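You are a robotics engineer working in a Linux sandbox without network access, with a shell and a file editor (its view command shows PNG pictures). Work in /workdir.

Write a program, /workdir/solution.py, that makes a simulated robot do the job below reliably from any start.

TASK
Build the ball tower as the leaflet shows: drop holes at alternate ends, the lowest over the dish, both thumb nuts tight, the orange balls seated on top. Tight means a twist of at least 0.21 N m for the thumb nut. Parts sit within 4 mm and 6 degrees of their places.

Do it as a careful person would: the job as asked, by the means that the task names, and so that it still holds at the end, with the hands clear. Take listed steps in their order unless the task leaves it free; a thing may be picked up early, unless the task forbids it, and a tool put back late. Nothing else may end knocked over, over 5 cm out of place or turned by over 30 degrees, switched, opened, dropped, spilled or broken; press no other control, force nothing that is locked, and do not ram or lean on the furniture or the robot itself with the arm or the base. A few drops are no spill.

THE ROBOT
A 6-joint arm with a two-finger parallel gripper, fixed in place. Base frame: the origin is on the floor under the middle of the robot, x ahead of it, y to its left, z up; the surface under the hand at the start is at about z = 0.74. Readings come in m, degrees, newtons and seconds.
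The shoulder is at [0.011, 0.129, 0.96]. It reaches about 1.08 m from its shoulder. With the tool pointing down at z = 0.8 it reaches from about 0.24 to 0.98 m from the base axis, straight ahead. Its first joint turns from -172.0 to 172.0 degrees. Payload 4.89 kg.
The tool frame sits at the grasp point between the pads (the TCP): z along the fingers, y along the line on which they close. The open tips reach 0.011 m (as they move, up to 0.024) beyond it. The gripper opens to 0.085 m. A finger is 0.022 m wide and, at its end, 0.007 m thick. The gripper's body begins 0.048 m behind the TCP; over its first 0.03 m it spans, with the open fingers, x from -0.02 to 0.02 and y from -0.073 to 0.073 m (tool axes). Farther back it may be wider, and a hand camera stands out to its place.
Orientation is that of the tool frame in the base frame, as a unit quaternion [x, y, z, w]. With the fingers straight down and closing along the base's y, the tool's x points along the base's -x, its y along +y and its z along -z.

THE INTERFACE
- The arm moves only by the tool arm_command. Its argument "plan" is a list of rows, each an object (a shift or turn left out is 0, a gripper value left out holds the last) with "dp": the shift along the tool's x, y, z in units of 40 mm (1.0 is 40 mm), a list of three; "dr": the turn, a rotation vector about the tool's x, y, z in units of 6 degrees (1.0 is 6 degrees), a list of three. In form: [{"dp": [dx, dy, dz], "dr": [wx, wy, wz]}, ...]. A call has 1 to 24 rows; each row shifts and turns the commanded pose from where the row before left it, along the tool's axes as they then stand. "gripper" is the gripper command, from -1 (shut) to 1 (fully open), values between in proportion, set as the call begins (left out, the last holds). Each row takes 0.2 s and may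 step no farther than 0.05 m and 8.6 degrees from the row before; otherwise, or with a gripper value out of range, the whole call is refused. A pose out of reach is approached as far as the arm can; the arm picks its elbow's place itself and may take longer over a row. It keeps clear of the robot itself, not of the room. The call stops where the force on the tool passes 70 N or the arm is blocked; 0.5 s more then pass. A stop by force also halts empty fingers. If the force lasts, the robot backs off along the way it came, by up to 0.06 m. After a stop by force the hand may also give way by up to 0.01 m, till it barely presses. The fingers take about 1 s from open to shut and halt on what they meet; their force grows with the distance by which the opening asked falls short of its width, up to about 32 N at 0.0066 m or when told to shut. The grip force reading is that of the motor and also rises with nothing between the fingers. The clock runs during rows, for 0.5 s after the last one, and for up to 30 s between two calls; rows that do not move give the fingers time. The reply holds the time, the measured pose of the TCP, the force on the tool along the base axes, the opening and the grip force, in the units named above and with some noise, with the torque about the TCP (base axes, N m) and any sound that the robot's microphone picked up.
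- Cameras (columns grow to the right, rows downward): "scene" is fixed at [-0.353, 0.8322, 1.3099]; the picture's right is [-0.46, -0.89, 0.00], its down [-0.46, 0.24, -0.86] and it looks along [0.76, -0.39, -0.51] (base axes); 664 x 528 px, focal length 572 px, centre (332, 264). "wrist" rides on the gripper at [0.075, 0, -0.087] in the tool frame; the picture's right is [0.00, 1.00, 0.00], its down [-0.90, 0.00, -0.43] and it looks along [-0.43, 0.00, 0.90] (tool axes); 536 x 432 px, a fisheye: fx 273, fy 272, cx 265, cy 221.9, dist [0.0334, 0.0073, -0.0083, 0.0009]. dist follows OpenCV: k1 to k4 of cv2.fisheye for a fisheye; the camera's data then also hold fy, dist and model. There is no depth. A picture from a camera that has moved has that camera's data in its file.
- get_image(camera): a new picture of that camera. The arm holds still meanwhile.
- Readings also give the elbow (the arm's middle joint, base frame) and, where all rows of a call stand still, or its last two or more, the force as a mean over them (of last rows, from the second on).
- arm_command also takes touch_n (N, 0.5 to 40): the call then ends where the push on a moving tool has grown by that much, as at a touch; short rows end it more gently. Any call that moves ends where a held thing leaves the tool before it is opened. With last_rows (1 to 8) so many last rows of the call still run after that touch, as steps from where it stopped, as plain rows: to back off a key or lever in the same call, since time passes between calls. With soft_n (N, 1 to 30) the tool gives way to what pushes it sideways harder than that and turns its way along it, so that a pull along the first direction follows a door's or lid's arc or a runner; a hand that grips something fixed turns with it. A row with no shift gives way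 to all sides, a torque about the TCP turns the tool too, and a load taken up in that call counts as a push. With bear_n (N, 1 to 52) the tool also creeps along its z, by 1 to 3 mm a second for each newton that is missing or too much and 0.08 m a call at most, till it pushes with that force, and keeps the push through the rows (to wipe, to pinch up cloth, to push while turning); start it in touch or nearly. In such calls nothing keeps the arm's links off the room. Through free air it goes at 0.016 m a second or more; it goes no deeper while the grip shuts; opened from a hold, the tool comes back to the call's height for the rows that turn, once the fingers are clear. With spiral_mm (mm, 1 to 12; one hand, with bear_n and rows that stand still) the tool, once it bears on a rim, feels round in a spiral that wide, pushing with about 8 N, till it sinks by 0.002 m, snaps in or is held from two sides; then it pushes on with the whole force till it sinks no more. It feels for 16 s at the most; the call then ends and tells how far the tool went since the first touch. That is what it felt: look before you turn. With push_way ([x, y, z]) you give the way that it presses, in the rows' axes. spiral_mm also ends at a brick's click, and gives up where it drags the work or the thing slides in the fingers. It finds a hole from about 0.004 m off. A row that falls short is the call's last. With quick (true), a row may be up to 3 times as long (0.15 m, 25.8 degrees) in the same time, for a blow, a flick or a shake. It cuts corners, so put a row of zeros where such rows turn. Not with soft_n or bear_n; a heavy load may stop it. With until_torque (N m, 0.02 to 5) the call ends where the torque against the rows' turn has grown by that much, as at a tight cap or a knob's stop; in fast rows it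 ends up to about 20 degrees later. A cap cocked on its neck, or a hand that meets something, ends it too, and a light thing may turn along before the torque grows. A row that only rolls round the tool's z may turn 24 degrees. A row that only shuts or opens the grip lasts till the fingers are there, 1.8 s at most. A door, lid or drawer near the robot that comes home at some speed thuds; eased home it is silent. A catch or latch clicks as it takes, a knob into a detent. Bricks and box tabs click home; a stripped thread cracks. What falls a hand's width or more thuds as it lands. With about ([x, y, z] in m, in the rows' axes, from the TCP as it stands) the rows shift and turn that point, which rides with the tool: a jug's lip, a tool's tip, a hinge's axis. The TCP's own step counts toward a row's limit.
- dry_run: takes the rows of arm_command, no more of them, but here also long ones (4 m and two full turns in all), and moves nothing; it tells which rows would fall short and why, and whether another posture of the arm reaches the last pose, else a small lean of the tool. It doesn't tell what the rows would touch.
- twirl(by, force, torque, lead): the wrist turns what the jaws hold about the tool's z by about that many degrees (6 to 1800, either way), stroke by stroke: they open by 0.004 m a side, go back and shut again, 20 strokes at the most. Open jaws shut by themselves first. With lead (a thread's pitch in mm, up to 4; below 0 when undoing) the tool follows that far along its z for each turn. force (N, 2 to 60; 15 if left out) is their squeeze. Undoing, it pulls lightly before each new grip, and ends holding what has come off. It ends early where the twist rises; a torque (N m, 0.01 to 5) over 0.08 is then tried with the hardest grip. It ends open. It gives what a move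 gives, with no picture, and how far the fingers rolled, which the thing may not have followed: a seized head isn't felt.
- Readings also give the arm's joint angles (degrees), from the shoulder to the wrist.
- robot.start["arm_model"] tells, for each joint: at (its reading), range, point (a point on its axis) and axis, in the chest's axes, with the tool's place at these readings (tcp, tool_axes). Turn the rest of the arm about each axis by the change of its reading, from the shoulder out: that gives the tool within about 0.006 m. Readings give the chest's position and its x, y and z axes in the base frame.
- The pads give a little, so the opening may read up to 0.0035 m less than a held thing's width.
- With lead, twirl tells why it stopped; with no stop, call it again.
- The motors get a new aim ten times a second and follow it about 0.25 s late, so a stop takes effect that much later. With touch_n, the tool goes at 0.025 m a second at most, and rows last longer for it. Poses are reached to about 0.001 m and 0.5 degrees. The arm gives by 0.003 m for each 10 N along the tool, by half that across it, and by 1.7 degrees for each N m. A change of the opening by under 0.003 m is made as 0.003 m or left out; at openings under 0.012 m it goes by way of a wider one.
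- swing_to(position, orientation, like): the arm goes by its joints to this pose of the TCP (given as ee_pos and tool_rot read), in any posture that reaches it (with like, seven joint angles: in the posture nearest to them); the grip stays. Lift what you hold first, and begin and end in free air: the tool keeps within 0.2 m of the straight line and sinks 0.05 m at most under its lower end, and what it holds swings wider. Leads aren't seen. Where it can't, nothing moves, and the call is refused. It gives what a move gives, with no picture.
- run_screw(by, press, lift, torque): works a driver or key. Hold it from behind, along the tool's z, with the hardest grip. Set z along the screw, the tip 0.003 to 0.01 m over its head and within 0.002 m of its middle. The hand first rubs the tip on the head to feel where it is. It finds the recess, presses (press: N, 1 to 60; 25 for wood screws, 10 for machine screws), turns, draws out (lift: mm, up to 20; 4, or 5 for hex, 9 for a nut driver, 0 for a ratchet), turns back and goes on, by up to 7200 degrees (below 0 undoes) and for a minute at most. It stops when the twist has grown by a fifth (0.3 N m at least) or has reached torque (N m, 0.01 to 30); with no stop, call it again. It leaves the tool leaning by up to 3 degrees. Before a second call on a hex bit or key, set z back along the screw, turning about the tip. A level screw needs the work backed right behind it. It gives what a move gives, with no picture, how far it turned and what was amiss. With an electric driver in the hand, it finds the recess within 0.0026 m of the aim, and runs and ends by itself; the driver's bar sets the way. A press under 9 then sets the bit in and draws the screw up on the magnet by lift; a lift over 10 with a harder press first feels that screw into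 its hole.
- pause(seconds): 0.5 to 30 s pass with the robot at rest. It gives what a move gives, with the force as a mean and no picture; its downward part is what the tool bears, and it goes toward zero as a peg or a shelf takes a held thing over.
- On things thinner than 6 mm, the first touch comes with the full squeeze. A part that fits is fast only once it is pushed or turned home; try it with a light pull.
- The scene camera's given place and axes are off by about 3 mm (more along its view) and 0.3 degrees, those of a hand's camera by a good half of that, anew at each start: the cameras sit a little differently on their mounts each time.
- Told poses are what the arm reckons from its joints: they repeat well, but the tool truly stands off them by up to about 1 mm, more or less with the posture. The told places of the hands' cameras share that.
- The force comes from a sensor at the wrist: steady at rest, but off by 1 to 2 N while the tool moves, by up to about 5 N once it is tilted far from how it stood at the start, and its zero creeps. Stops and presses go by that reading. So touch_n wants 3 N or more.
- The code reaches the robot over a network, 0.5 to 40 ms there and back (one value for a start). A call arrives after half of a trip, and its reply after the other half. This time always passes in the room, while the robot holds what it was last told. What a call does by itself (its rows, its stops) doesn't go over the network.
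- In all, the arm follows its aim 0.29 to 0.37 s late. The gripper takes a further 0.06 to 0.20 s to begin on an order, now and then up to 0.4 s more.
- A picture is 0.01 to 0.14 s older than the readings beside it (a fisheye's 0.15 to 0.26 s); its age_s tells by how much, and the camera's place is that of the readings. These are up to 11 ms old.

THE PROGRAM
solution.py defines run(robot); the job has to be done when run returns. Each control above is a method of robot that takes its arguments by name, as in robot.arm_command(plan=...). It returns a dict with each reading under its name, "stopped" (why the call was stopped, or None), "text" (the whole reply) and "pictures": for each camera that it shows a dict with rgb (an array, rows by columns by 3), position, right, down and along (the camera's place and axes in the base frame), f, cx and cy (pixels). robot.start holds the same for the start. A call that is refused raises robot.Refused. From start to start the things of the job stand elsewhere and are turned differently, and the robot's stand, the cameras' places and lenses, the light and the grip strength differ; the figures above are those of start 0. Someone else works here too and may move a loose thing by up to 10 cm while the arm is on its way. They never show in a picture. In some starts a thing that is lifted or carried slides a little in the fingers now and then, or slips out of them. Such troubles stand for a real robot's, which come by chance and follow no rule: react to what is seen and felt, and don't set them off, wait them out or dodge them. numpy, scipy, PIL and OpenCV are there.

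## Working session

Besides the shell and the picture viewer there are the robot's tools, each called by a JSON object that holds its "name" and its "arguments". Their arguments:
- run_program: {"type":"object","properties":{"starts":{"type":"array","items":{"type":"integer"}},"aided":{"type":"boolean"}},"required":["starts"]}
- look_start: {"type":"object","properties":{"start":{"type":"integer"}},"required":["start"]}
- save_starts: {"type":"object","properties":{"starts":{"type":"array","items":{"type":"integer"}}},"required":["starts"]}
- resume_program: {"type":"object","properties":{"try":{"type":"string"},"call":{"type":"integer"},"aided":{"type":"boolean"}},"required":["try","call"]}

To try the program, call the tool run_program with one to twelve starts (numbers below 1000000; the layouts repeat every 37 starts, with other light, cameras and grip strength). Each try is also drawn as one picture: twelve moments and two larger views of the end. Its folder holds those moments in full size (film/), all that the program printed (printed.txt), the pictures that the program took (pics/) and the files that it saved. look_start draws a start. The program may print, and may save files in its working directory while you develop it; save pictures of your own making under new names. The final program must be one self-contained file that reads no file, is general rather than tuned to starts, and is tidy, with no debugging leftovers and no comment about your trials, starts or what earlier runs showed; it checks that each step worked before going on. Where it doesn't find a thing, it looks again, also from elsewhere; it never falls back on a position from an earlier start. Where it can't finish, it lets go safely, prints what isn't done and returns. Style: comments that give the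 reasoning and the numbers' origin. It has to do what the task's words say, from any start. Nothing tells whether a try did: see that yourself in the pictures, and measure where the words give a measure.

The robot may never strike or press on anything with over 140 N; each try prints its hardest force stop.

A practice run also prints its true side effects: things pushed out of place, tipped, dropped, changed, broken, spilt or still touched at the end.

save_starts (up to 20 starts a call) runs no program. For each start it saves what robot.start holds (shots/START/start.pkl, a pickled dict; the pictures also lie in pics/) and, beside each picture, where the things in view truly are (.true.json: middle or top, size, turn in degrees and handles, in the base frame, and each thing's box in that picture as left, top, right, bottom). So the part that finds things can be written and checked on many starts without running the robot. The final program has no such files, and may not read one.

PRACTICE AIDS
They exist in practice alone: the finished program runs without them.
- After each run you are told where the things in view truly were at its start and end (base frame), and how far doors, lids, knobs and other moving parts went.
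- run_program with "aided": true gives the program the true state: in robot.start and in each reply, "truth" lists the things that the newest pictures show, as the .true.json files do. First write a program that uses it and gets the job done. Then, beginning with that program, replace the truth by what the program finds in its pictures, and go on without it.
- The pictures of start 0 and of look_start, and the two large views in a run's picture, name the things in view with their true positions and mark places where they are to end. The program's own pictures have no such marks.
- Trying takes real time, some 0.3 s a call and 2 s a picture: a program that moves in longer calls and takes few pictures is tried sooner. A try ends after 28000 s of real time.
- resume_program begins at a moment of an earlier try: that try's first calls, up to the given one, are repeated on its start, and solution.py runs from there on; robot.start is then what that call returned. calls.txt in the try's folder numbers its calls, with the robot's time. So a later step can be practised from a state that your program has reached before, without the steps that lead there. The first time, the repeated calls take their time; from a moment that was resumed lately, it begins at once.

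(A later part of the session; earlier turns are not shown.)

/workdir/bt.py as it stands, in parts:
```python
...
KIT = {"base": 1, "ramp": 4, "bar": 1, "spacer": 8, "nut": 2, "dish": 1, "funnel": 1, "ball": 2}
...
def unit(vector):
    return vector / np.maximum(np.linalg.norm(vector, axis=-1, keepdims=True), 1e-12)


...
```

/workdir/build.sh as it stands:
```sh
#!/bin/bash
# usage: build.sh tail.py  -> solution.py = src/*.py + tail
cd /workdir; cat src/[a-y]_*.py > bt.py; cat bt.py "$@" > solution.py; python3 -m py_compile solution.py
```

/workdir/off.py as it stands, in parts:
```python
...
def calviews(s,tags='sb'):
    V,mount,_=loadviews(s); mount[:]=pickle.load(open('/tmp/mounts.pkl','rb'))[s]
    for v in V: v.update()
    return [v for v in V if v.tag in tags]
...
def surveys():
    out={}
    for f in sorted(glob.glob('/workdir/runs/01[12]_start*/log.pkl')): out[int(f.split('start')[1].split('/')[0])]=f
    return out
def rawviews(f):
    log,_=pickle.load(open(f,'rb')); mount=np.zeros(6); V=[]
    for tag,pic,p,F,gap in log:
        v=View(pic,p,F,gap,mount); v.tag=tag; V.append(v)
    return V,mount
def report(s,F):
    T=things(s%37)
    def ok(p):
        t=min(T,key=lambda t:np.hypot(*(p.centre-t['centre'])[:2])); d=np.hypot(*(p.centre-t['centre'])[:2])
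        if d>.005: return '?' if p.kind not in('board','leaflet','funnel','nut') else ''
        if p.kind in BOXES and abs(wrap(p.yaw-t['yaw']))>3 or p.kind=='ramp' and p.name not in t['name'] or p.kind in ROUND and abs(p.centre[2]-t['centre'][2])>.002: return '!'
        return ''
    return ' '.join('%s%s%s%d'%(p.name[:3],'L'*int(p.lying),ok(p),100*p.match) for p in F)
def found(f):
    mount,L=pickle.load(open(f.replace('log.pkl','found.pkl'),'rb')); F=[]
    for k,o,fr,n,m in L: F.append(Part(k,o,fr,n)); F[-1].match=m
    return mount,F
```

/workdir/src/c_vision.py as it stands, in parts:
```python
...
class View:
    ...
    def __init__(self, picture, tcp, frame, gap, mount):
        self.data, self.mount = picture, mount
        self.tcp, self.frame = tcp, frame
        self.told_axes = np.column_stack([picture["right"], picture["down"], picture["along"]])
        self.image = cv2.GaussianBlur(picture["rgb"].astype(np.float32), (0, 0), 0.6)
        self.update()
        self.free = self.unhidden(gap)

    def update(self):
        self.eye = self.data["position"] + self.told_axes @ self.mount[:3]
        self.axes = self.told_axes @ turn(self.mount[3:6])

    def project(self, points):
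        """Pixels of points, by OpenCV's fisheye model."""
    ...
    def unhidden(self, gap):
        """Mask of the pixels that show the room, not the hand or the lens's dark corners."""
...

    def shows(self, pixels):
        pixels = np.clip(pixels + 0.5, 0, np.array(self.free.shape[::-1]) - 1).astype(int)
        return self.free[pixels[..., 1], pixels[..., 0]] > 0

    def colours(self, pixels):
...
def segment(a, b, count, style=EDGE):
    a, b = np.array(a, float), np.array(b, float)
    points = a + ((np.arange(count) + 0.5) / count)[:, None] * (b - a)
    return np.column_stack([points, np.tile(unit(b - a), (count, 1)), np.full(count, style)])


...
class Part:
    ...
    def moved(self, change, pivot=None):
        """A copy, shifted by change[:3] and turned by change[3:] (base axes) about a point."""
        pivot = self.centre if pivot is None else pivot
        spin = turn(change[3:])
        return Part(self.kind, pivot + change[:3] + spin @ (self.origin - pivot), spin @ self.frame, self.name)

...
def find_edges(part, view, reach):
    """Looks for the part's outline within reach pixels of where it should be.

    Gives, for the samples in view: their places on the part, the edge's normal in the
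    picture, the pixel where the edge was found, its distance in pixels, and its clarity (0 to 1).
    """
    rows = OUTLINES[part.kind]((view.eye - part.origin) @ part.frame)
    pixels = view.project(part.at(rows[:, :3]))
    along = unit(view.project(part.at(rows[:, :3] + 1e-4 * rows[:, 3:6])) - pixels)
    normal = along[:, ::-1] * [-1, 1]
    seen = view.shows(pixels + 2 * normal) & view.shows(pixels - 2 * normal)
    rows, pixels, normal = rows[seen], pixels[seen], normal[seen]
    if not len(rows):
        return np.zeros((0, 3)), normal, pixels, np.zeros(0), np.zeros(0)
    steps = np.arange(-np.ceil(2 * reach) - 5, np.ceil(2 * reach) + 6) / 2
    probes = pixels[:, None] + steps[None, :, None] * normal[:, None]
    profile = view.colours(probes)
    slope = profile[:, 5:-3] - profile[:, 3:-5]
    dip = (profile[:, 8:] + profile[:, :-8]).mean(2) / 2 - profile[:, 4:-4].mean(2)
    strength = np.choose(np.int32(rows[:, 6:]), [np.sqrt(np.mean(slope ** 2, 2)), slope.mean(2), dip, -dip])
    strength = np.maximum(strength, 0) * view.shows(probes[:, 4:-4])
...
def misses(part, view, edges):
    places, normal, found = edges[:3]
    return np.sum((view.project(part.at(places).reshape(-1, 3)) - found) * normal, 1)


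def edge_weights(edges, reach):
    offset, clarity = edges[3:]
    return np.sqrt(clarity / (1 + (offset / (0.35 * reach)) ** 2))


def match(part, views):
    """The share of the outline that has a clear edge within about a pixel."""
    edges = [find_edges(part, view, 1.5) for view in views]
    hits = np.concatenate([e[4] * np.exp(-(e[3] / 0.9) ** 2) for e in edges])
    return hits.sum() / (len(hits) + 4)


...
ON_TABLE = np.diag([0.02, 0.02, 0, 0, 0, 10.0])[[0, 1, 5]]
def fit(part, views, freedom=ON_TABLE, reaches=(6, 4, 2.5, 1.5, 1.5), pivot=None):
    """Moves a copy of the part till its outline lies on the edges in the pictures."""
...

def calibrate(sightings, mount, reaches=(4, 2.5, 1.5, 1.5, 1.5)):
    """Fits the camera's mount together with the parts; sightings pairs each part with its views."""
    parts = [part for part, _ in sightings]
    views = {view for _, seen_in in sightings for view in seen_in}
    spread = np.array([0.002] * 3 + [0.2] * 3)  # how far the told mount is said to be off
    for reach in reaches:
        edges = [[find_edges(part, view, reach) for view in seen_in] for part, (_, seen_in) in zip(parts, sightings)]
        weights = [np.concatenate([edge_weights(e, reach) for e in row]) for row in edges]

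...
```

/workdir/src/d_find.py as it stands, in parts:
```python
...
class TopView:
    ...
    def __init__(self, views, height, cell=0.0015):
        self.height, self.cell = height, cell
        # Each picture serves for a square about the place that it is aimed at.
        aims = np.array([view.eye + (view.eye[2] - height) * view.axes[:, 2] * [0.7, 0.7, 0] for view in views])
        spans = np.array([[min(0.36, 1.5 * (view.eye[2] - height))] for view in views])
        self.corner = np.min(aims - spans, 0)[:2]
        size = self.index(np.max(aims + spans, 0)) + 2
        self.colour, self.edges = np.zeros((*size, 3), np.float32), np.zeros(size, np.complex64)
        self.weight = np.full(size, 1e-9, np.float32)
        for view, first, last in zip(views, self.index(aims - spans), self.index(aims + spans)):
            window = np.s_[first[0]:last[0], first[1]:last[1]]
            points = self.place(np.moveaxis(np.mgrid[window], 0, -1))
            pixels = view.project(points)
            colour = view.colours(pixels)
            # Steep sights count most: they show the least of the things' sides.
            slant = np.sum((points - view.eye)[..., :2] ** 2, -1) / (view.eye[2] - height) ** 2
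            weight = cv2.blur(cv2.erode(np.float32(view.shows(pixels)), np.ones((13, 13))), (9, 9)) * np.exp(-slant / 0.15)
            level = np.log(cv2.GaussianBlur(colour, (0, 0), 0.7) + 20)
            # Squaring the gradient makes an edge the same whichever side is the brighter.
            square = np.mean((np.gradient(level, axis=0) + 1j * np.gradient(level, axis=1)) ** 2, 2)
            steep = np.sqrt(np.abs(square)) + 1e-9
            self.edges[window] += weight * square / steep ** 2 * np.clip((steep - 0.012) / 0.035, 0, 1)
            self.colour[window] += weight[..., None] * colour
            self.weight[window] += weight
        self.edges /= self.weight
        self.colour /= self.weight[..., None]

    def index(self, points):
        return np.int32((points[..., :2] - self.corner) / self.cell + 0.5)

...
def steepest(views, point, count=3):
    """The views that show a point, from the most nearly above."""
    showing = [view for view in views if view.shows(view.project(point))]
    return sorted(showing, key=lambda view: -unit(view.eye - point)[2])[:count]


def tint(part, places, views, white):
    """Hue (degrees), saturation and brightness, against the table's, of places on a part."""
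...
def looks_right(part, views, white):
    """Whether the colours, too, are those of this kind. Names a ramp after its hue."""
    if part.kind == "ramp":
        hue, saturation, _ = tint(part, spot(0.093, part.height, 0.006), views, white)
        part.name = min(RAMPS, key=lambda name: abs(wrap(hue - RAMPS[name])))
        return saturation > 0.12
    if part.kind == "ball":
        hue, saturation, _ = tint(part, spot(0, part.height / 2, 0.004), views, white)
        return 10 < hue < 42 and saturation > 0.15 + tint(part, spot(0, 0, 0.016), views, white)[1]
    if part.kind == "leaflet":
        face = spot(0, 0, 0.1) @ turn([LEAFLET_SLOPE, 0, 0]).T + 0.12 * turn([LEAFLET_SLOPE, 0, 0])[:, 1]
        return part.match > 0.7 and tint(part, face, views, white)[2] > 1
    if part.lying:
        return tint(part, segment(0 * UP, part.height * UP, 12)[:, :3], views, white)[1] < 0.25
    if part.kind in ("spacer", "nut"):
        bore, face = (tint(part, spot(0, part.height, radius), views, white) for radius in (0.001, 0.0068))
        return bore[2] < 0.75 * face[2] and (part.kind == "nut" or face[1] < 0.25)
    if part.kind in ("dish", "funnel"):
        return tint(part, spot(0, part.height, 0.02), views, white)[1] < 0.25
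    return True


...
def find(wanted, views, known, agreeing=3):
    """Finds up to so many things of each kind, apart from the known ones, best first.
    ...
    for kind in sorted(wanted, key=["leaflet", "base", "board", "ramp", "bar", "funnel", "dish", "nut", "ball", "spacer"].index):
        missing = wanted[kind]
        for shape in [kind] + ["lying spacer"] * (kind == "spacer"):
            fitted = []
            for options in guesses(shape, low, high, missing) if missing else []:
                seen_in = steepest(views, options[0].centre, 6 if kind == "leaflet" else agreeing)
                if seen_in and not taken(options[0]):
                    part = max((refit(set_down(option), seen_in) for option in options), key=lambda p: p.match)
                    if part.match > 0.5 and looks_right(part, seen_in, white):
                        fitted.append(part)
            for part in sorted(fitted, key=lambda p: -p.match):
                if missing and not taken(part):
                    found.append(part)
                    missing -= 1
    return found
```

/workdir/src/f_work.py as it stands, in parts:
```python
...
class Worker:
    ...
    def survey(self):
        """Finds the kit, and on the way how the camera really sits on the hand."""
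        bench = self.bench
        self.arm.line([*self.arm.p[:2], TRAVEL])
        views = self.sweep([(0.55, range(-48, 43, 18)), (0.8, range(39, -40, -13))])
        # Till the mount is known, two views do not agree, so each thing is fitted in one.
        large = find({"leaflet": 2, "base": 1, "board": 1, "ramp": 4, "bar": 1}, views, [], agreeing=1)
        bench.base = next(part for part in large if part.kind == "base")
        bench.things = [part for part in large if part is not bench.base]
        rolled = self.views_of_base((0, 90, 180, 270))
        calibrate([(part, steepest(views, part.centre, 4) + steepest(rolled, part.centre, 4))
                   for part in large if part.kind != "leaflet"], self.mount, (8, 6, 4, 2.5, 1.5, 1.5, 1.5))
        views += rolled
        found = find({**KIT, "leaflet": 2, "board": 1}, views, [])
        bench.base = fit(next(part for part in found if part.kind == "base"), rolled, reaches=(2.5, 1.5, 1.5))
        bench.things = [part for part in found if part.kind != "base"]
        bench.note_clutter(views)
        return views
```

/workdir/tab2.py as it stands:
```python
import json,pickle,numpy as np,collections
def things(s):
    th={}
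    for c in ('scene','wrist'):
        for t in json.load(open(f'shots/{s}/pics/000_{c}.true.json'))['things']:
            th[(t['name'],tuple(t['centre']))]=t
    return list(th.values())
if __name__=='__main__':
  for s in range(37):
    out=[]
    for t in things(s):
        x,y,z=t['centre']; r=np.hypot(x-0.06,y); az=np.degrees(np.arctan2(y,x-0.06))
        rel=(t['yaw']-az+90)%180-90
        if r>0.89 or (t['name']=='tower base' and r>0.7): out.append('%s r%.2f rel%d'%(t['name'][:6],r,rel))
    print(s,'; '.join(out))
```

View /workdir/v/m.png

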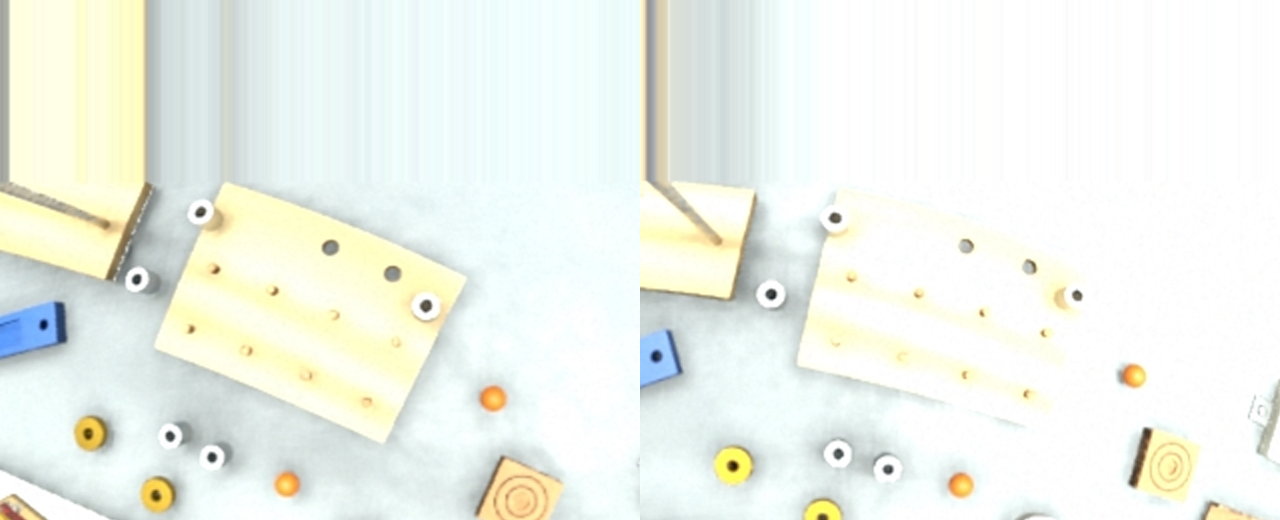

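```bash
cd /workdir; python3 - <<'E'
s=open('src/c_vision.py').read()
s=s.replace('''        self.free = self.unhidden(gap)
''','''        self.free = self.unhidden(gap)
        # The share of each pixel's surroundings that is burnt out to white.
        self.glare = cv2.blur(np.float32(self.image.min(2) > 244), (25, 25))
''')
s=s.replace('''    def shows(self, pixels):
        pixels = np.clip(pixels + 0.5, 0, np.array(self.free.shape[::-1]) - 1).astype(int)
        return self.free[pixels[..., 1], pixels[..., 0]] > 0
''','''    def index(self, pixels):
        pixels = np.clip(pixels + 0.5, 0, np.array(self.free.shape[::-1]) - 1).astype(int)
        return pixels[..., 1], pixels[..., 0]

    def shows(self, pixels):
        return self.free[self.index(pixels)] > 0
''')
s=s.replace('''    seen = view.shows(pixels + 2 * normal) & view.shows(pixels - 2 * normal)
''','''    seen = view.shows(pixels + 2 * normal) & view.shows(pixels - 2 * normal)
    seen &= np.minimum(*(view.image[view.index(pixels + side * normal)].min(1) for side in (-2, 2))) < 246
''')
open('src/c_vision.py','w').write(s)
s=open('src/d_find.py').read()
s=s.replace('''np.ones((13, 13))), (9, 9)) * np.exp(-slant / 0.15)''','''np.ones((13, 13))), (9, 9))
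            weight *= np.exp(-slant / 0.15 - 4 * view.glare[view.index(pixels)])''')
s=s.replace('''    """The views that show a point, from the most nearly above."""''','''    """The views that show a point best: from nearly above, and without glare."""''')
s=s.replace('''key=lambda view: -unit(view.eye - point)[2])[:count]''','''key=lambda view: 0.3 * view.glare[view.index(view.project(point))] - unit(view.eye - point)[2])[:count]''')
s=s.replace('''    if part.kind in ("dish", "funnel"):
''','''    if part.kind in ("base", "board", "bar"):
        hue, saturation, _ = tint(part, segment([-0.09, 0.012, part.height], [0.09, 0.012, part.height], 12)[:, :3], views, white)
        return 10 < hue < 70 and saturation > 0.08
    if part.kind in ("dish", "funnel"):
''')
s=s.replace("part.match > 0.5 and","part.match > 0.45 and")
open('src/d_find.py','w').write(s)
E
./build.sh; cat > /tmp/all.py <<'E'
import sys; sys.path.insert(0,'/workdir')
from off import *
from multiprocessing import Pool
def one(a):
    s,f=a; V,mount=rawviews(f); views=[v for v in V if v.tag=='s']; rolled=[v for v in V if v.tag=='b']
    large=find({"leaflet": 2, "base": 1, "board": 1, "ramp": 4, "bar": 1}, views, [], agreeing=1)
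    calibrate([(part, steepest(views, part.centre, 4) + steepest(rolled, part.centre, 4)) for part in large if part.kind != "leaflet"], mount, (8, 6, 4, 2.5, 1.5, 1.5, 1.5))
    F=find({**KIT,'leaflet':2,'board':1},views+rolled,[])
    pickle.dump((mount,[(p.kind,p.origin,p.frame,p.name,p.match) for p in F]),open(f.replace('log.pkl','found.pkl'),'wb'))
    return '%d %d %d '%(s,len(large),len([p for p in F if p.kind in KIT]))+report(s,F).replace(' spa',' s')
S=surveys(); S.update({s:f'/workdir/runs/008_start{s}/log.pkl' for s in (0,5,8,9,12,13,16,30)})
if sys.argv[1:]: S={int(s):S[int(s)] for s in sys.argv[1:]}
cv2.setNumThreads(1)
for r in Pool(2).map(one,S.items()): print(r)
E
OMP_NUM_THREADS=1 OPENBLAS_NUM_THREADS=1 python3 /tmp/all.py
```

```text
38 7 20 lea92 bas91 boa93 yel93 blu90 red90 gre67 bar88 fun66 dis82 nut88 nut87 bal?70 bal70 s91 s90 s87 s86 s86 s71 s68 s67
39 8 20 lea93 bas89 boa94 red93 yel93 blu90 gre86 bar94 fun74 dis81 nut90 nut88 bal?90 bal67 s88 s88 s86 s86 s84 s75 s72 s69
40 8 20 lea76 bas88 boa91 yel93 red88 blu86 gre85 bar85 fun72 dis84 nut84 nut82 bal86 bal?86 s91 s88 s87 s84 s83 s82 s81 s80
41 8 20 lea89 bas90 boa93 red91 yel90 gre88 blu88 bar90 fun83 dis85 nut89 nut88 bal?90 bal89 s90 s89 s88 s88 s87 s86 s85 s68
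43 8 20 lea91 bas90 boa91 yel89 blu82 gre80 red79 bar81 fun74 dis73 nut87 nut85 bal?73 bal62 s83 s82 s81 s81 s80 s78 s77 s77
44 8 20 lea91 lea87 bas91 boa89 red91 blu90 gre88 yel85 bar81 fun73 dis82 nut85 nut82 bal86 bal?86 s79 s78 s78 s76 s75 s74 s74 sL100
47 7 19 lea80 bas79 blu92 red89 yel84 gre79 bar87 fun85 dis68 nut86 nut85 bal?82 bal82 s75 s68 s67 s67 s62 s62 s!45
48 8 20 lea90 bas90 boa93 yel84 red82 blu82 gre79 bar76 fun65 dis77 nut84 nut84 bal78 bal?63 s81 s76 s76 s76 s74 s73 s71 sL67
52 9 20 lea88 lea86 bas88 boa91 red90 yel89 blu86 gre78 bar76 fun74 dis83 nut85 nut82 bal?81 bal74 s87 s83 s82 s81 s81 s80 s75 s70
57 8 20 lea93 bas91 boa91 red91 blu89 yel87 gre82 bar87 fun72 dis68 nut85 nut80 bal?81 bal63 s85 s82 s79 s78 s78 s69 s68 s64
58 6 20 bas92 boa93 yel92 red92 blu91 gre56 bar92 fun75 dis80 nut88 nut88 bal?75 bal73 s89 s88 s88 s87 s87 s84 s79 s74
59 7 19 lea90 bas89 blu90 yel89 red89 gre83 bar89 fun61 dis78 nut85 nut84 bal?87 bal73 s88 s88 s88 s85 s83 s74 s!52
60 8 20 lea93 bas92 boa94 blu92 yel91 red90 gre83 bar83 fun69 dis81 nut88 nut87 bal?87 bal87 s89 s89 s85 s84 s84 s82 s70 s65
61 8 20 lea92 bas91 boa93 yel93 red92 blu90 gre79 bar93 fun70 dis82 nut88 nut86 bal?89 bal73 s92 s91 s90 s90 s89 s89 s88 s71
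0 8 20 lea91 bas87 boa92 red89 yel85 blu82 gre73 bar78 fun75 dis84 nut86 nut82 bal?75 bal67 s82 s82 s81 s81 s81 s79 s66 sL88
5 7 20 lea94 lea81 bas91 boa90 red93 yel91 blu91 gre82 bar89 fun71 dis83 nut90 nut88 bal?91 bal89 s91 s88 s87 s87 s86 s85 s81 sL64
8 8 20 lea82 bas90 boa93 blu88 yel86 red84 gre81 bar83 fun82 dis84 nut86 nut80 bal?89 bal76 s87 s86 s85 s84 s81 s81 s78 sL93
9 5 20 lea93 bas89 boa93 yel93 blu92 red83 gre58 bar93 fun69 dis78 nut86 nut76 bal?69 bal68 s90 s90 s89 s73 s72 s71 s63 sL92
12 8 20 lea91 lea80 bas90 boa91 yel92 blu92 red91 gre87 bar91 fun81 dis81 nut92 nut89 bal74 bal?73 s87 s73 s72 s67 s67 s67 s59 s47
13 7 20 lea80 bas91 boa93 yel93 blu88 gre87 red82 bar93 fun71 dis64 nut85 nut65 bal91 bal?88 s91 s89 s85 s71 s70 s67 s66 s64
16 7 20 lea94 bas91 boa94 red93 yel93 blu86 gre82 bar91 fun59 dis82 nut92 nut89 bal?72 bal71 s89 s88 s87 s87 s86 s85 s76 sL97
30 8 20 lea83 lea78 bas91 boa92 red94 blu93 gre87 yel83 bar89 fun77 dis51 nut89 nut66 bal?91 bal55 s85 s85 s84 s84 s69 s67 s65 s59
```

```bash
cd /workdir; python3 - <<'E'
s=open('src/c_vision.py').read()
a=s.index('def calibrate(')
s=s[:a]+'''def calibrate(sightings, mount):
    """Fits the camera's mount together with the parts; sightings pairs each part with its views.

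    The part is first fitted in each view alone, so that the right edges are taken however far
    the views disagree.
    """
    parts, edges = [part for part, _ in sightings], []
    for part, seen_in in sightings:
        alone = [(fit(part, [view]), view) for view in seen_in]
        edges.append([(view, find_edges(own, view, 1.5)) for own, view in alone if own.match > 0.65])
    spread = np.array([0.002] * 3 + [0.2] * 3)  # how far the told mount is said to be off

    def residuals(i, part):
        return np.concatenate([[]] + [edge_weights(e, 1.5) * misses(part, view, e) for view, e in edges[i]])

    def with_mount(change):
        mount[:] += change * spread
        for view in {view for row in edges for view, _ in row}:
            view.update()
        return [residuals(i, part) for i, part in enumerate(parts)]

    for tolerance in (100, 2, 1, 0.7):
        now = with_mount(np.zeros(6))
        nudged = [with_mount(1e-2 * step) for step in np.diff(np.eye(7, 6, -1), axis=0)]
        with_mount(-1e-2 * np.eye(6)[5])
        # Samples along one edge err alike, so they count for less against what was told.
        normal, right = 9 * np.eye(6 + 3 * len(parts)), np.zeros(6 + 3 * len(parts))
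        right[:6] = 9 * mount / spread
        for i, part in enumerate(parts):
            slopes = np.column_stack([row[i] - now[i] for row in nudged]
                                     + [residuals(i, part.moved(1e-2 * way)) - now[i] for way in ON_TABLE]) / 1e-2
            weighted = slopes.T / (1 + (now[i] / tolerance) ** 2)
            index = np.r_[:6, 6 + 3 * i:9 + 3 * i]
            normal[np.ix_(index, index)] += weighted @ slopes
            right[index] += weighted @ now[i]
        change = -np.linalg.solve(normal, right)
        parts = [part.moved(change[6 + 3 * i:9 + 3 * i] @ ON_TABLE) for i, part in enumerate(parts)]
        with_mount(change[:6])
    return parts
'''
open('src/c_vision.py','w').write(s)
E
sed -i 's/, self.mount, (8, 6, 4, 2.5, 1.5, 1.5, 1.5))/, self.mount)/' src/f_work.py
sed -i 's/, mount, (8, 6, 4, 2.5, 1.5, 1.5, 1.5))/, mount)/; s/.replace(. spa.,. s.)$/.replace(" spa"," s")+" "+str(mount[:3]*1000)+str(mount[3:])/' /tmp/all.py
./build.sh; export OMP_NUM_THREADS=1 OPENBLAS_NUM_THREADS=1; python3 /tmp/all.py 12 9 30 38 59 47 58; python3 - <<'E'
import sys; sys.path.insert(0,'/workdir')
from off import *
V=calviews(12); m,F=found('runs/008_start12/log.pkl'); print(V[0].mount[:3]*1000,V[0].mount[3:])
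for p in F:
    if p.kind=='spacer':
        W=steepest(V,p.centre); print([(V.index(v),round(float(unit(v.eye-p.centre)[2]),2),round(float(match(p,[v])),2)) for v in W])
E
```

```text
12 8 20 lea90 lea80 bas90 boa91 yel92 blu92 red91 gre87 bar91 fun81 dis81 nut91 nut89 bal74 bal?73 s87 s73 s72 s68 s67 s67 s59 s47 [ 0.71 -0.87 -3.21][0.08 0.14 0.13]
9 5 20 lea92 bas89 boa93 yel93 blu92 red83 gre58 bar94 fun70 dis78 nut87 nut76 bal?69 bal67 s91 s90 s89 s73 s73 s72 s63 sL92 [ 2.6  -0.63 -2.77][-0.01 -0.02 -0.07]
30 8 20 lea78 lea77 bas91 boa92 red94 blu93 gre87 yel67 bar89 fun66 dis52 nut65 nut51 bal?91 bal60 s85 s85 s84 s64 s60 s55 s54 s47 [-0.97  0.59 -4.13][ 0.03 -0.02 -0.21]
38 7 20 lea92 bas91 boa93 yel93 blu90 red90 gre66 bar88 fun72 dis82 nut88 nut87 bal?70 bal70 s91 s90 s87 s86 s86 s71 s68 s66 [3.04 1.68 1.45][ 0.06 -0.15 -0.06]
59 7 19 lea78 bas89 blu90 yel90 red89 gre83 bar89 fun53 dis60 nut84 nut72 bal79 bal?68 s88 s82 s72 s72 s69 s66 s!48 [ 1.01  1.79 -1.39][-0.13  0.09  0.07]
47 7 19 lea80 bas80 blu92 red88 yel84 gre78 bar87 fun85 dis68 nut85 nut83 bal82 bal?81 s76 s67 s67 s66 s62 s61 s!47 [ 0.86  1.34 -3.82][-0.08 -0.09  0.07]
58 6 20 bas91 boa94 yel92 blu92 red91 gre56 bar92 fun75 dis80 nut88 nut88 bal73 bal?67 s89 s88 s87 s83 s74 s73 s72 s65 [ 0.86  1.77 -3.3 ][-0.13 -0.02 -0.05]
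[ 0.66 -0.84 -3.28] [0.09 0.15 0.14]
[(9, 0.95, 0.8), (10, 0.94, 0.86), (2, 0.94, 0.85)]
[(3, 0.99, 0.81), (4, 0.97, 0.83), (2, 0.89, 0.89)]
[(7, 0.96, 0.86), (8, 0.91, 0.84), (6, 0.86, 0.87)]
[(3, 0.99, 0.85), (4, 0.95, 0.74), (2, 0.92, 0.85)]
[(7, 0.99, 0.75), (8, 0.96, 0.85), (6, 0.87, 0.8)]
[(3, 0.99, 0.77), (2, 0.97, 0.86), (4, 0.9, 0.8)]
[(4, 0.96, 0.3), (5, 0.94, 0.36), (3, 0.86, 0.38)]
[(7, 0.96, 0.42), (6, 0.94, 0.4), (4, 0.93, 0.39)]
```

```bash
cd /workdir && ls && cat build.sh && wc -l src/*.py && cat src/a_head.py
```

```text
__pycache__
bt.py
build.sh
cam.py
mont.py
off.py
pics
plot.py
runs
shots
solution.py
src
start0
t
tab.py
tab2.py
v
x0.py
#!/bin/bash
# usage: build.sh tail.py  -> solution.py = src/*.py + tail
cd /workdir; cat src/[a-y]_*.py > bt.py; cat bt.py "$@" > solution.py; python3 -m py_compile solution.py
   70 src/a_head.py
  242 src/b_arm.py
  331 src/c_vision.py
  216 src/d_find.py
  133 src/e_bench.py
   79 src/f_work.py
 1071 total
"""Builds the ball tower of the leaflet with one arm and its wrist camera."""
import itertools

import cv2
import numpy as np
from scipy import ndimage
from scipy.optimize import least_squares
from scipy.spatial.transform import Rotation

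# Lengths are in metres and angles in degrees, in the robot's base frame.
# The kit's sizes were measured in rectified close-ups from the wrist camera.
TABLE = 0.74
# Flat-sided things: length, width and height. The leaflet's are those of its sloping face.
BOXES = {"base": (0.249, 0.079, 0.022), "ramp": (0.240, 0.034, 0.015), "bar": (0.240, 0.036, 0.028),
         "board": (0.190, 0.134, 0.008), "leaflet": (0.420, 0.300, 0.006)}
# Round things: radius and height.
ROUND = {"spacer": (0.009, 0.024), "nut": (0.014, 0.014), "dish": (0.024, 0.016),
         "funnel": (0.0265, 0.025), "ball": (0.0095, 0.019)}
ROD_X, ROD_RADIUS, ROD_TOP = 0.108, 0.004, TABLE + 0.223
DROP_X = 0.068                      # of the ring on the base, and of a ramp's drop hole
FUNNEL_X, SEATS_X = 0.050, (-0.022, -0.062)
BAR_PLATE, LEAFLET_SLOPE = 0.008, 60.0
# The ramps from the bottom up, as in the leaflet, with their hues.
RAMPS = {"red": 2, "yellow": 46, "green": 130, "blue": 218}

KIT = {"base": 1, "ramp": 4, "bar": 1, "spacer": 8, "nut": 2, "dish": 1, "funnel": 1, "ball": 2}
TRAVEL = 1.06                       # TCP height at which a held part clears rods and leaflet

UP = np.array([0.0, 0.0, 1.0])


class Failed(Exception):
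    """A step could not be done; the text says why."""


def turn(vector):
    """Rotation matrix of a rotation vector in degrees."""
    return Rotation.from_rotvec(vector, degrees=True).as_matrix()


def turn_between(a, b):
    """Rotation vector, in degrees and in a's axes, that takes frame a to frame b."""
    return Rotation.from_matrix(a.T @ b).as_rotvec(degrees=True)


def heading(angle):
    a = np.radians(angle)
    return np.stack([np.cos(a), np.sin(a), 0 * a], -1)


def bearing(vector):
    return np.degrees(np.arctan2(vector[1], vector[0]))


def wrap(angle):
    return (angle + 180) % 360 - 180


def unit(vector):
    return vector / np.maximum(np.linalg.norm(vector, axis=-1, keepdims=True), 1e-12)


def hand_frame(azimuth, lean=0.0, side=0.0):
    """Tool axes with the fingers down and the camera's side toward azimuth.

    A positive lean tips the hand's body toward the camera's side, about the closing
    line; side tips it about the line across the pads.
    """
    x = heading(azimuth)
    return np.column_stack([x, np.cross(-UP, x), -UP]) @ turn([0, -lean, 0]) @ turn([side, 0, 0])
```

```bash
cd /workdir && cat src/b_arm.py
```

```text
# --------------------------------------------------------------------------------------
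# The arm: kinematics, its bulk, and ways through free air
# --------------------------------------------------------------------------------------

class Kinematics:
    """Closed-form model of the six joints, in the posture that the arm starts in."""

    def __init__(self, start):
        model = start["arm_model"]
        points = np.array(model["point"]) + start["chest position"]
        tcp = np.array(model["tcp"]) + start["chest position"]
        across = np.array(model["axis"][1])
        tool_z = np.array(model["tool_axes"][2])
        self.origin = points[0]
        # Shoulder, elbow and wrist lie in parallel planes, each offset along "across".
        self.offsets = (points[[1, 3, 5]] - self.origin) @ across
        flat = points - np.outer((points - self.origin) @ across, across)
        self.upper = np.linalg.norm(flat[3] - flat[1])
        self.fore = np.linalg.norm(flat[4] - flat[3])
        self.hand = (tcp - points[5]) @ tool_z
        self.link = np.linalg.norm(tcp - self.hand * tool_z - points[5])
        self.limits = np.array(model["range"])[[0, 1, 3, 4, 5, 6]]
        # Keep off the joints' stops, and off the stretched elbow where the arm tracks badly.
        self.limits += [3, -3]
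        self.limits[2, 0] = 8

    def polar(self, point):
        """Distance and bearing of a point from the first joint's axis."""
        offset = np.asarray(point)[:2] - self.origin[:2]
        return np.hypot(*offset), bearing(offset)

    def at(self, radius, azimuth, height):
        return np.append(self.origin[:2], height) + radius * heading(azimuth)

    def joints(self, points, frames):
        """Joint angles for tool poses (n x 3, n x 3 x 3); rows of NaN where out of reach."""
        points, frames = np.reshape(points, (-1, 3)), np.reshape(frames, (-1, 3, 3))
        x, z = frames[:, :, 0], frames[:, :, 2]
        wrist = points - self.hand * z - self.origin
        with np.errstate(invalid="ignore"):
            yaw = np.arctan2(wrist[:, 1], wrist[:, 0]) - np.arcsin(self.offsets[2] / np.hypot(*wrist.T[:2]))
            radial, across = heading(np.degrees(yaw)), heading(np.degrees(yaw) + 90)
            link = unit(np.cross(z, across))
            end = wrist - self.link * link
            out, up = np.sum(end * radial, 1), end[:, 2]
            elbow = np.arccos((out ** 2 + up ** 2 - self.upper ** 2 - self.fore ** 2) / (2 * self.upper * self.fore))
            shoulder = np.arctan2(out, up) - np.arctan2(self.fore * np.sin(elbow), self.upper + self.fore * np.cos(elbow))
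            pitch = shoulder + elbow + np.arctan2(link[:, 2], np.sum(link * radial, 1))
            roll = np.arctan2(np.sum(np.cross(-link, x) * z, 1), -np.sum(link * x, 1))
            q = np.degrees(np.column_stack([yaw, shoulder, elbow, pitch, np.arccos(np.sum(z * across, 1)), roll]))
            q[~np.all((q >= self.limits[:, 0]) & (q <= self.limits[:, 1]), 1)] = np.nan
        return q

    def chain(self, q):
        """Shoulder, elbow and forearm's end (in the first joint's plane), across, link, TCP, frame."""
        q = np.reshape(q, (-1, 6))
        radial, across = heading(q[:, 0]), heading(q[:, 0] + 90)
        a = np.radians(q)[:, :, None]

        def along(angle):
            return np.sin(angle) * radial + np.cos(angle) * UP

        elbow = self.origin + self.upper * along(a[:, 1])
        end = elbow + self.fore * along(a[:, 1] + a[:, 2])
        link = along(a[:, 1] + a[:, 2] - a[:, 3] + np.pi / 2)
        z = np.cos(a[:, 4]) * across + np.sin(a[:, 4]) * np.cross(across, link)
        x = -np.cos(a[:, 5]) * link - np.sin(a[:, 5]) * np.cross(z, link)
        tcp = end + self.offsets[2] * across + self.link * link + self.hand * z
        return elbow, end, across, link, tcp, np.stack([x, np.cross(z, x), z], -1)

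    def pose(self, q):
        return self.chain(q)[-2:]

    def links(self, q):
        """Centres (n x m x 3) and radii of balls that cover the arm down to the flange."""
        elbow, end, across, link, _, _ = self.chain(q)
        shoulder_off, elbow_off, wrist_off = self.offsets
        balls = [(self.origin + t * (elbow - self.origin) + shoulder_off * across, 0.062) for t in np.linspace(0.5, 1, 6)]
        balls += [(elbow + off * across, 0.066) for off in np.linspace(elbow_off, shoulder_off + 0.03, 4)]
        balls += [(elbow + t * (end - elbow) + elbow_off * across, 0.062) for t in np.linspace(0.1, 1, 10)]
        balls += [(end + off * across, 0.06) for off in (-0.03, 0.04)]
        balls += [(end + off * across, 0.05) for off in (0.085, wrist_off)]
        balls += [(end + wrist_off * across + t * link, 0.05) for t in (-0.025, 0.05, 0.1, 0.12)]
        return np.stack([centre for centre, _ in balls], 1), np.array([radius for _, radius in balls])


def tip_reach(gap):
    """How far the finger tips stand beyond the TCP: they swing on links 57 mm long."""
    return 0.024 - 0.057 + np.sqrt(0.057 ** 2 - (gap / 2 - 0.005) ** 2)


def hand_balls(gap):
    """Balls (x, y, z, radius in the tool frame) that cover the hand at this opening."""
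    tip, half = tip_reach(gap), gap / 2
    finger = [(x, half + 0.0035, tip - 0.004, 0.004) for x in (-0.008, -0.003, 0.003, 0.008)]
    finger += [(x, half + 0.0055, tip - 0.013, 0.006) for x in (-0.006, 0.006)]
    finger += [(x, half + 0.008, tip - 0.025, 0.008) for x in (-0.005, 0.005)]
    finger += [(x, half + 0.014, tip - 0.043, 0.014) for x in (-0.005, 0.005)]
    finger += [(0, half / 2 + 0.035, -0.045, 0.019), (0, 0.052, -0.072, 0.022), (0, 0.02, -0.07, 0.023)]
    body = [(0, 0, z, 0.042) for z in (-0.11, -0.145, -0.18, -0.215)] + [(0, 0, -0.242, 0.05)]
    camera = [(0.082, 0, -0.1, 0.028), (0.052, 0, -0.115, 0.018)]
    return np.array(finger + [(x, -y, z, r) for x, y, z, r in finger] + body + camera)


class Solid:
    """An obstacle: a box whose outline in its own x-y plane is widened by a radius."""

    def __init__(self, centre, frame, half, radius=0.0):
        self.centre, self.frame = np.asarray(centre, float), frame
        self.half, self.radius = np.asarray(half, float), radius
        self.top = self.centre[2] + np.abs(frame[2]) @ self.half

    def distance(self, points):
        d = np.abs((points - self.centre) @ self.frame) - self.half
        plan = np.linalg.norm(np.maximum(d[..., :2], 0), axis=-1) + np.minimum(d[..., :2].max(-1), 0) - self.radius
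        return np.hypot(np.maximum(plan, 0), np.maximum(d[..., 2], 0)) + np.minimum(np.maximum(plan, d[..., 2]), 0)


def clearance(kin, q, balls, solids):
    """Least distance to the solids, for each row of q, of the hand's balls and of the arm's links."""
    tcp, frames = kin.pose(q)
    hand = tcp[:, None] + np.einsum("nij,mj->nmi", frames, balls[:, :3])
    arm, radii = kin.links(q)
    # Finger tips work right down at the table, so only the bigger balls keep their distance from it.
    hand_gap = np.min(hand[..., 2] - balls[:, 3] - TABLE + 0.05 * (balls[:, 3] < 0.015), 1)
    arm_gap = (arm[..., 2] - radii - TABLE).min(1)
    for solid in solids:
        near = solid.distance(tcp) < (0.16 if solid.top < TABLE + 0.04 else 0.4)
        hand_gap[near] = np.minimum(hand_gap[near], (solid.distance(hand[near]) - balls[:, 3]).min(1))
        if solid.top > TABLE + 0.04:
            arm_gap = np.minimum(arm_gap, (solid.distance(arm) - radii).min(1))
    return hand_gap, arm_gap


def joint_line(a, b, step=1.0):
    """Joint angles evenly from a to b; the wrist joints sweep less room per degree."""
    count = int(np.max(np.abs(b - a) * [1, 1, 1, 0.5, 0.5, 0.25]) / step) + 2
    return a + np.linspace(0, 1, count)[:, None] * (b - a)


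def straight_line(p0, frame0, p1, frame1, step=0.008, turn_step=3.0):
    """Tool poses evenly along a straight line, both ends included."""
    spin = turn_between(frame0, frame1)
    count = int(max(np.linalg.norm(p1 - p0) / step, np.linalg.norm(spin) / turn_step)) + 2
    t = np.linspace(0, 1, count)[:, None]
    return p0 + t * (p1 - p0), frame0 @ turn(t * spin)


def route(kin, start, goal, balls, solids):
    """Joint angles to pass through from start to goal, or None. Long ways go over the top of things."""
    ends, frames = kin.pose([start, goal])
    end_gaps = np.minimum(*clearance(kin, np.array([start, goal]), balls, solids))

    def is_clear(a, b):
        path = joint_line(a, b)
        away = np.linalg.norm(kin.pose(path)[0][:, None] - ends, axis=2)
        # Moving, the arm lags and strays; near the two ends it is slow and may be as close as there.
        wanted = np.minimum(0.02, np.min(np.minimum(end_gaps, 0.012) - 0.004 + 0.08 * away, 1))
        return np.all(np.minimum(*clearance(kin, path, balls, solids)) > wanted)

    if (np.hypot(*(ends[0] - ends[1])[:2]) < 0.05 or ends[:, 2].min() > TRAVEL - 0.06) and is_clear(start, goal):
        return [goal]

    def ways_up(q, point, frame):
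        radius, azimuth = kin.polar(point)
        upright = hand_frame(bearing(np.cross(frame[:, 1], -UP)))
        for back, rise, aside in itertools.product((0, 0.05, 0.1, 0.18, 0.3), (0, 0.06), (0, 8, -8, 16, -16)):
            for axes in (frame, upright):
                above = kin.joints(kin.at(radius - back, azimuth + aside, TRAVEL + rise), turn([0, 0, aside]) @ axes)[0]
                if not np.isnan(above[0]) and is_clear(q, above):
                    yield above

    for count in (1, 12):
        firsts, lasts = (list(itertools.islice(ways_up(*end), count)) for end in zip((start, goal), ends, frames))
        for first, last in itertools.product(firsts, lasts):
            if is_clear(first, last):
                return [first] * int(ends[0, 2] < TRAVEL - 0.06 or not is_clear(start, last)) + [last, goal]
            points, axes = kin.pose((first + last) / 2)
            middle = kin.joints(kin.at(0.55, kin.polar(points[0])[1], TRAVEL + 0.08), axes)[0]
            if not np.isnan(middle[0]) and is_clear(first, middle) and is_clear(middle, last):
                return [first, middle, last, goal]
    return None


class Arm:
    """Moves the tool and keeps the latest readings."""

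    def __init__(self, robot):
        self.robot, self.kin = robot, Kinematics(robot.start)
        self.gap_asked = 0.085
        self.note(robot.start)

    def note(self, reply):
        self.reply = reply
        self.p = np.array(reply["ee_pos"])
        self.frame = Rotation.from_quat(reply["tool_rot"]).as_matrix()
        self.q = np.array(reply["joint angles"])[[0, 1, 3, 4, 5, 6]]
        self.gap, self.stopped = reply["finger_gap"], reply["stopped"]
        self.force = np.array(reply.get("mean force", reply["contact_force"]))
        self.torque = np.array(reply["torque"])
        return reply

    def follow(self, points, frames, still=0, gap=None, **options):
        """One row to each pose in turn, then rows that stand still. False if a call was stopped."""
        rows, p, frame = [], self.p, self.frame
        for point, goal in zip(points, frames):
            rows.append({"dp": list(frame.T @ (point - p) / 0.04), "dr": list(turn_between(frame, goal) / 6)})
            p, frame = point, goal
        rows += [{"dp": [0, 0, 0]}] * still
        if gap is not None:
            self.gap_asked = gap
            options["gripper"] = float(np.clip(2 * gap / 0.085 - 1, -1, 1))
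        for chunk in np.array_split(np.arange(len(rows)), (len(rows) + 23) // 24):
            self.note(self.robot.arm_command(plan=[rows[i] for i in chunk], **options))
            if self.stopped:
                return False
        return True

    def line(self, point, frame=None, step=0.03, **options):
        frame = self.frame if frame is None else frame
        points, frames = straight_line(self.p, self.frame, np.asarray(point, float), frame, step, 6.0)
        return self.follow(points[1:], frames[1:], **options)

    def through(self, path, step=0.042, **options):
        """Along a path of joint angles, easing in and out."""
        points, frames = self.kin.pose(path)
        # The model and the arm's own reckoning differ a little; fade that out along the way.
        points += np.linspace(1, 0, len(path))[:, None] * (self.p - points[0])
        turns = Rotation.from_matrix(frames[:-1].transpose(0, 2, 1) @ frames[1:]).magnitude()
        cost = np.maximum.reduce([np.linalg.norm(np.diff(points, axis=0), axis=1) / step, np.degrees(turns) / 7.2,
                                  np.abs(np.diff(path, axis=0)).max(1) / 9.0])
        done = np.concatenate([[0], np.cumsum(cost + 1e-9)])
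        speeds = np.ones(int(done[-1]) + 2)
        speeds[[0, -1]] = 0.5
        marks = np.cumsum(speeds) / speeds.sum() * done[-1]
        at = [np.column_stack([np.interp(marks, done, column) for column in table.T]) for table in (points, path)]
        return self.follow(at[0], self.kin.pose(at[1])[1], **options)

    def wait(self, rows=3, **options):
        return self.follow([], [], still=rows, **options)
```

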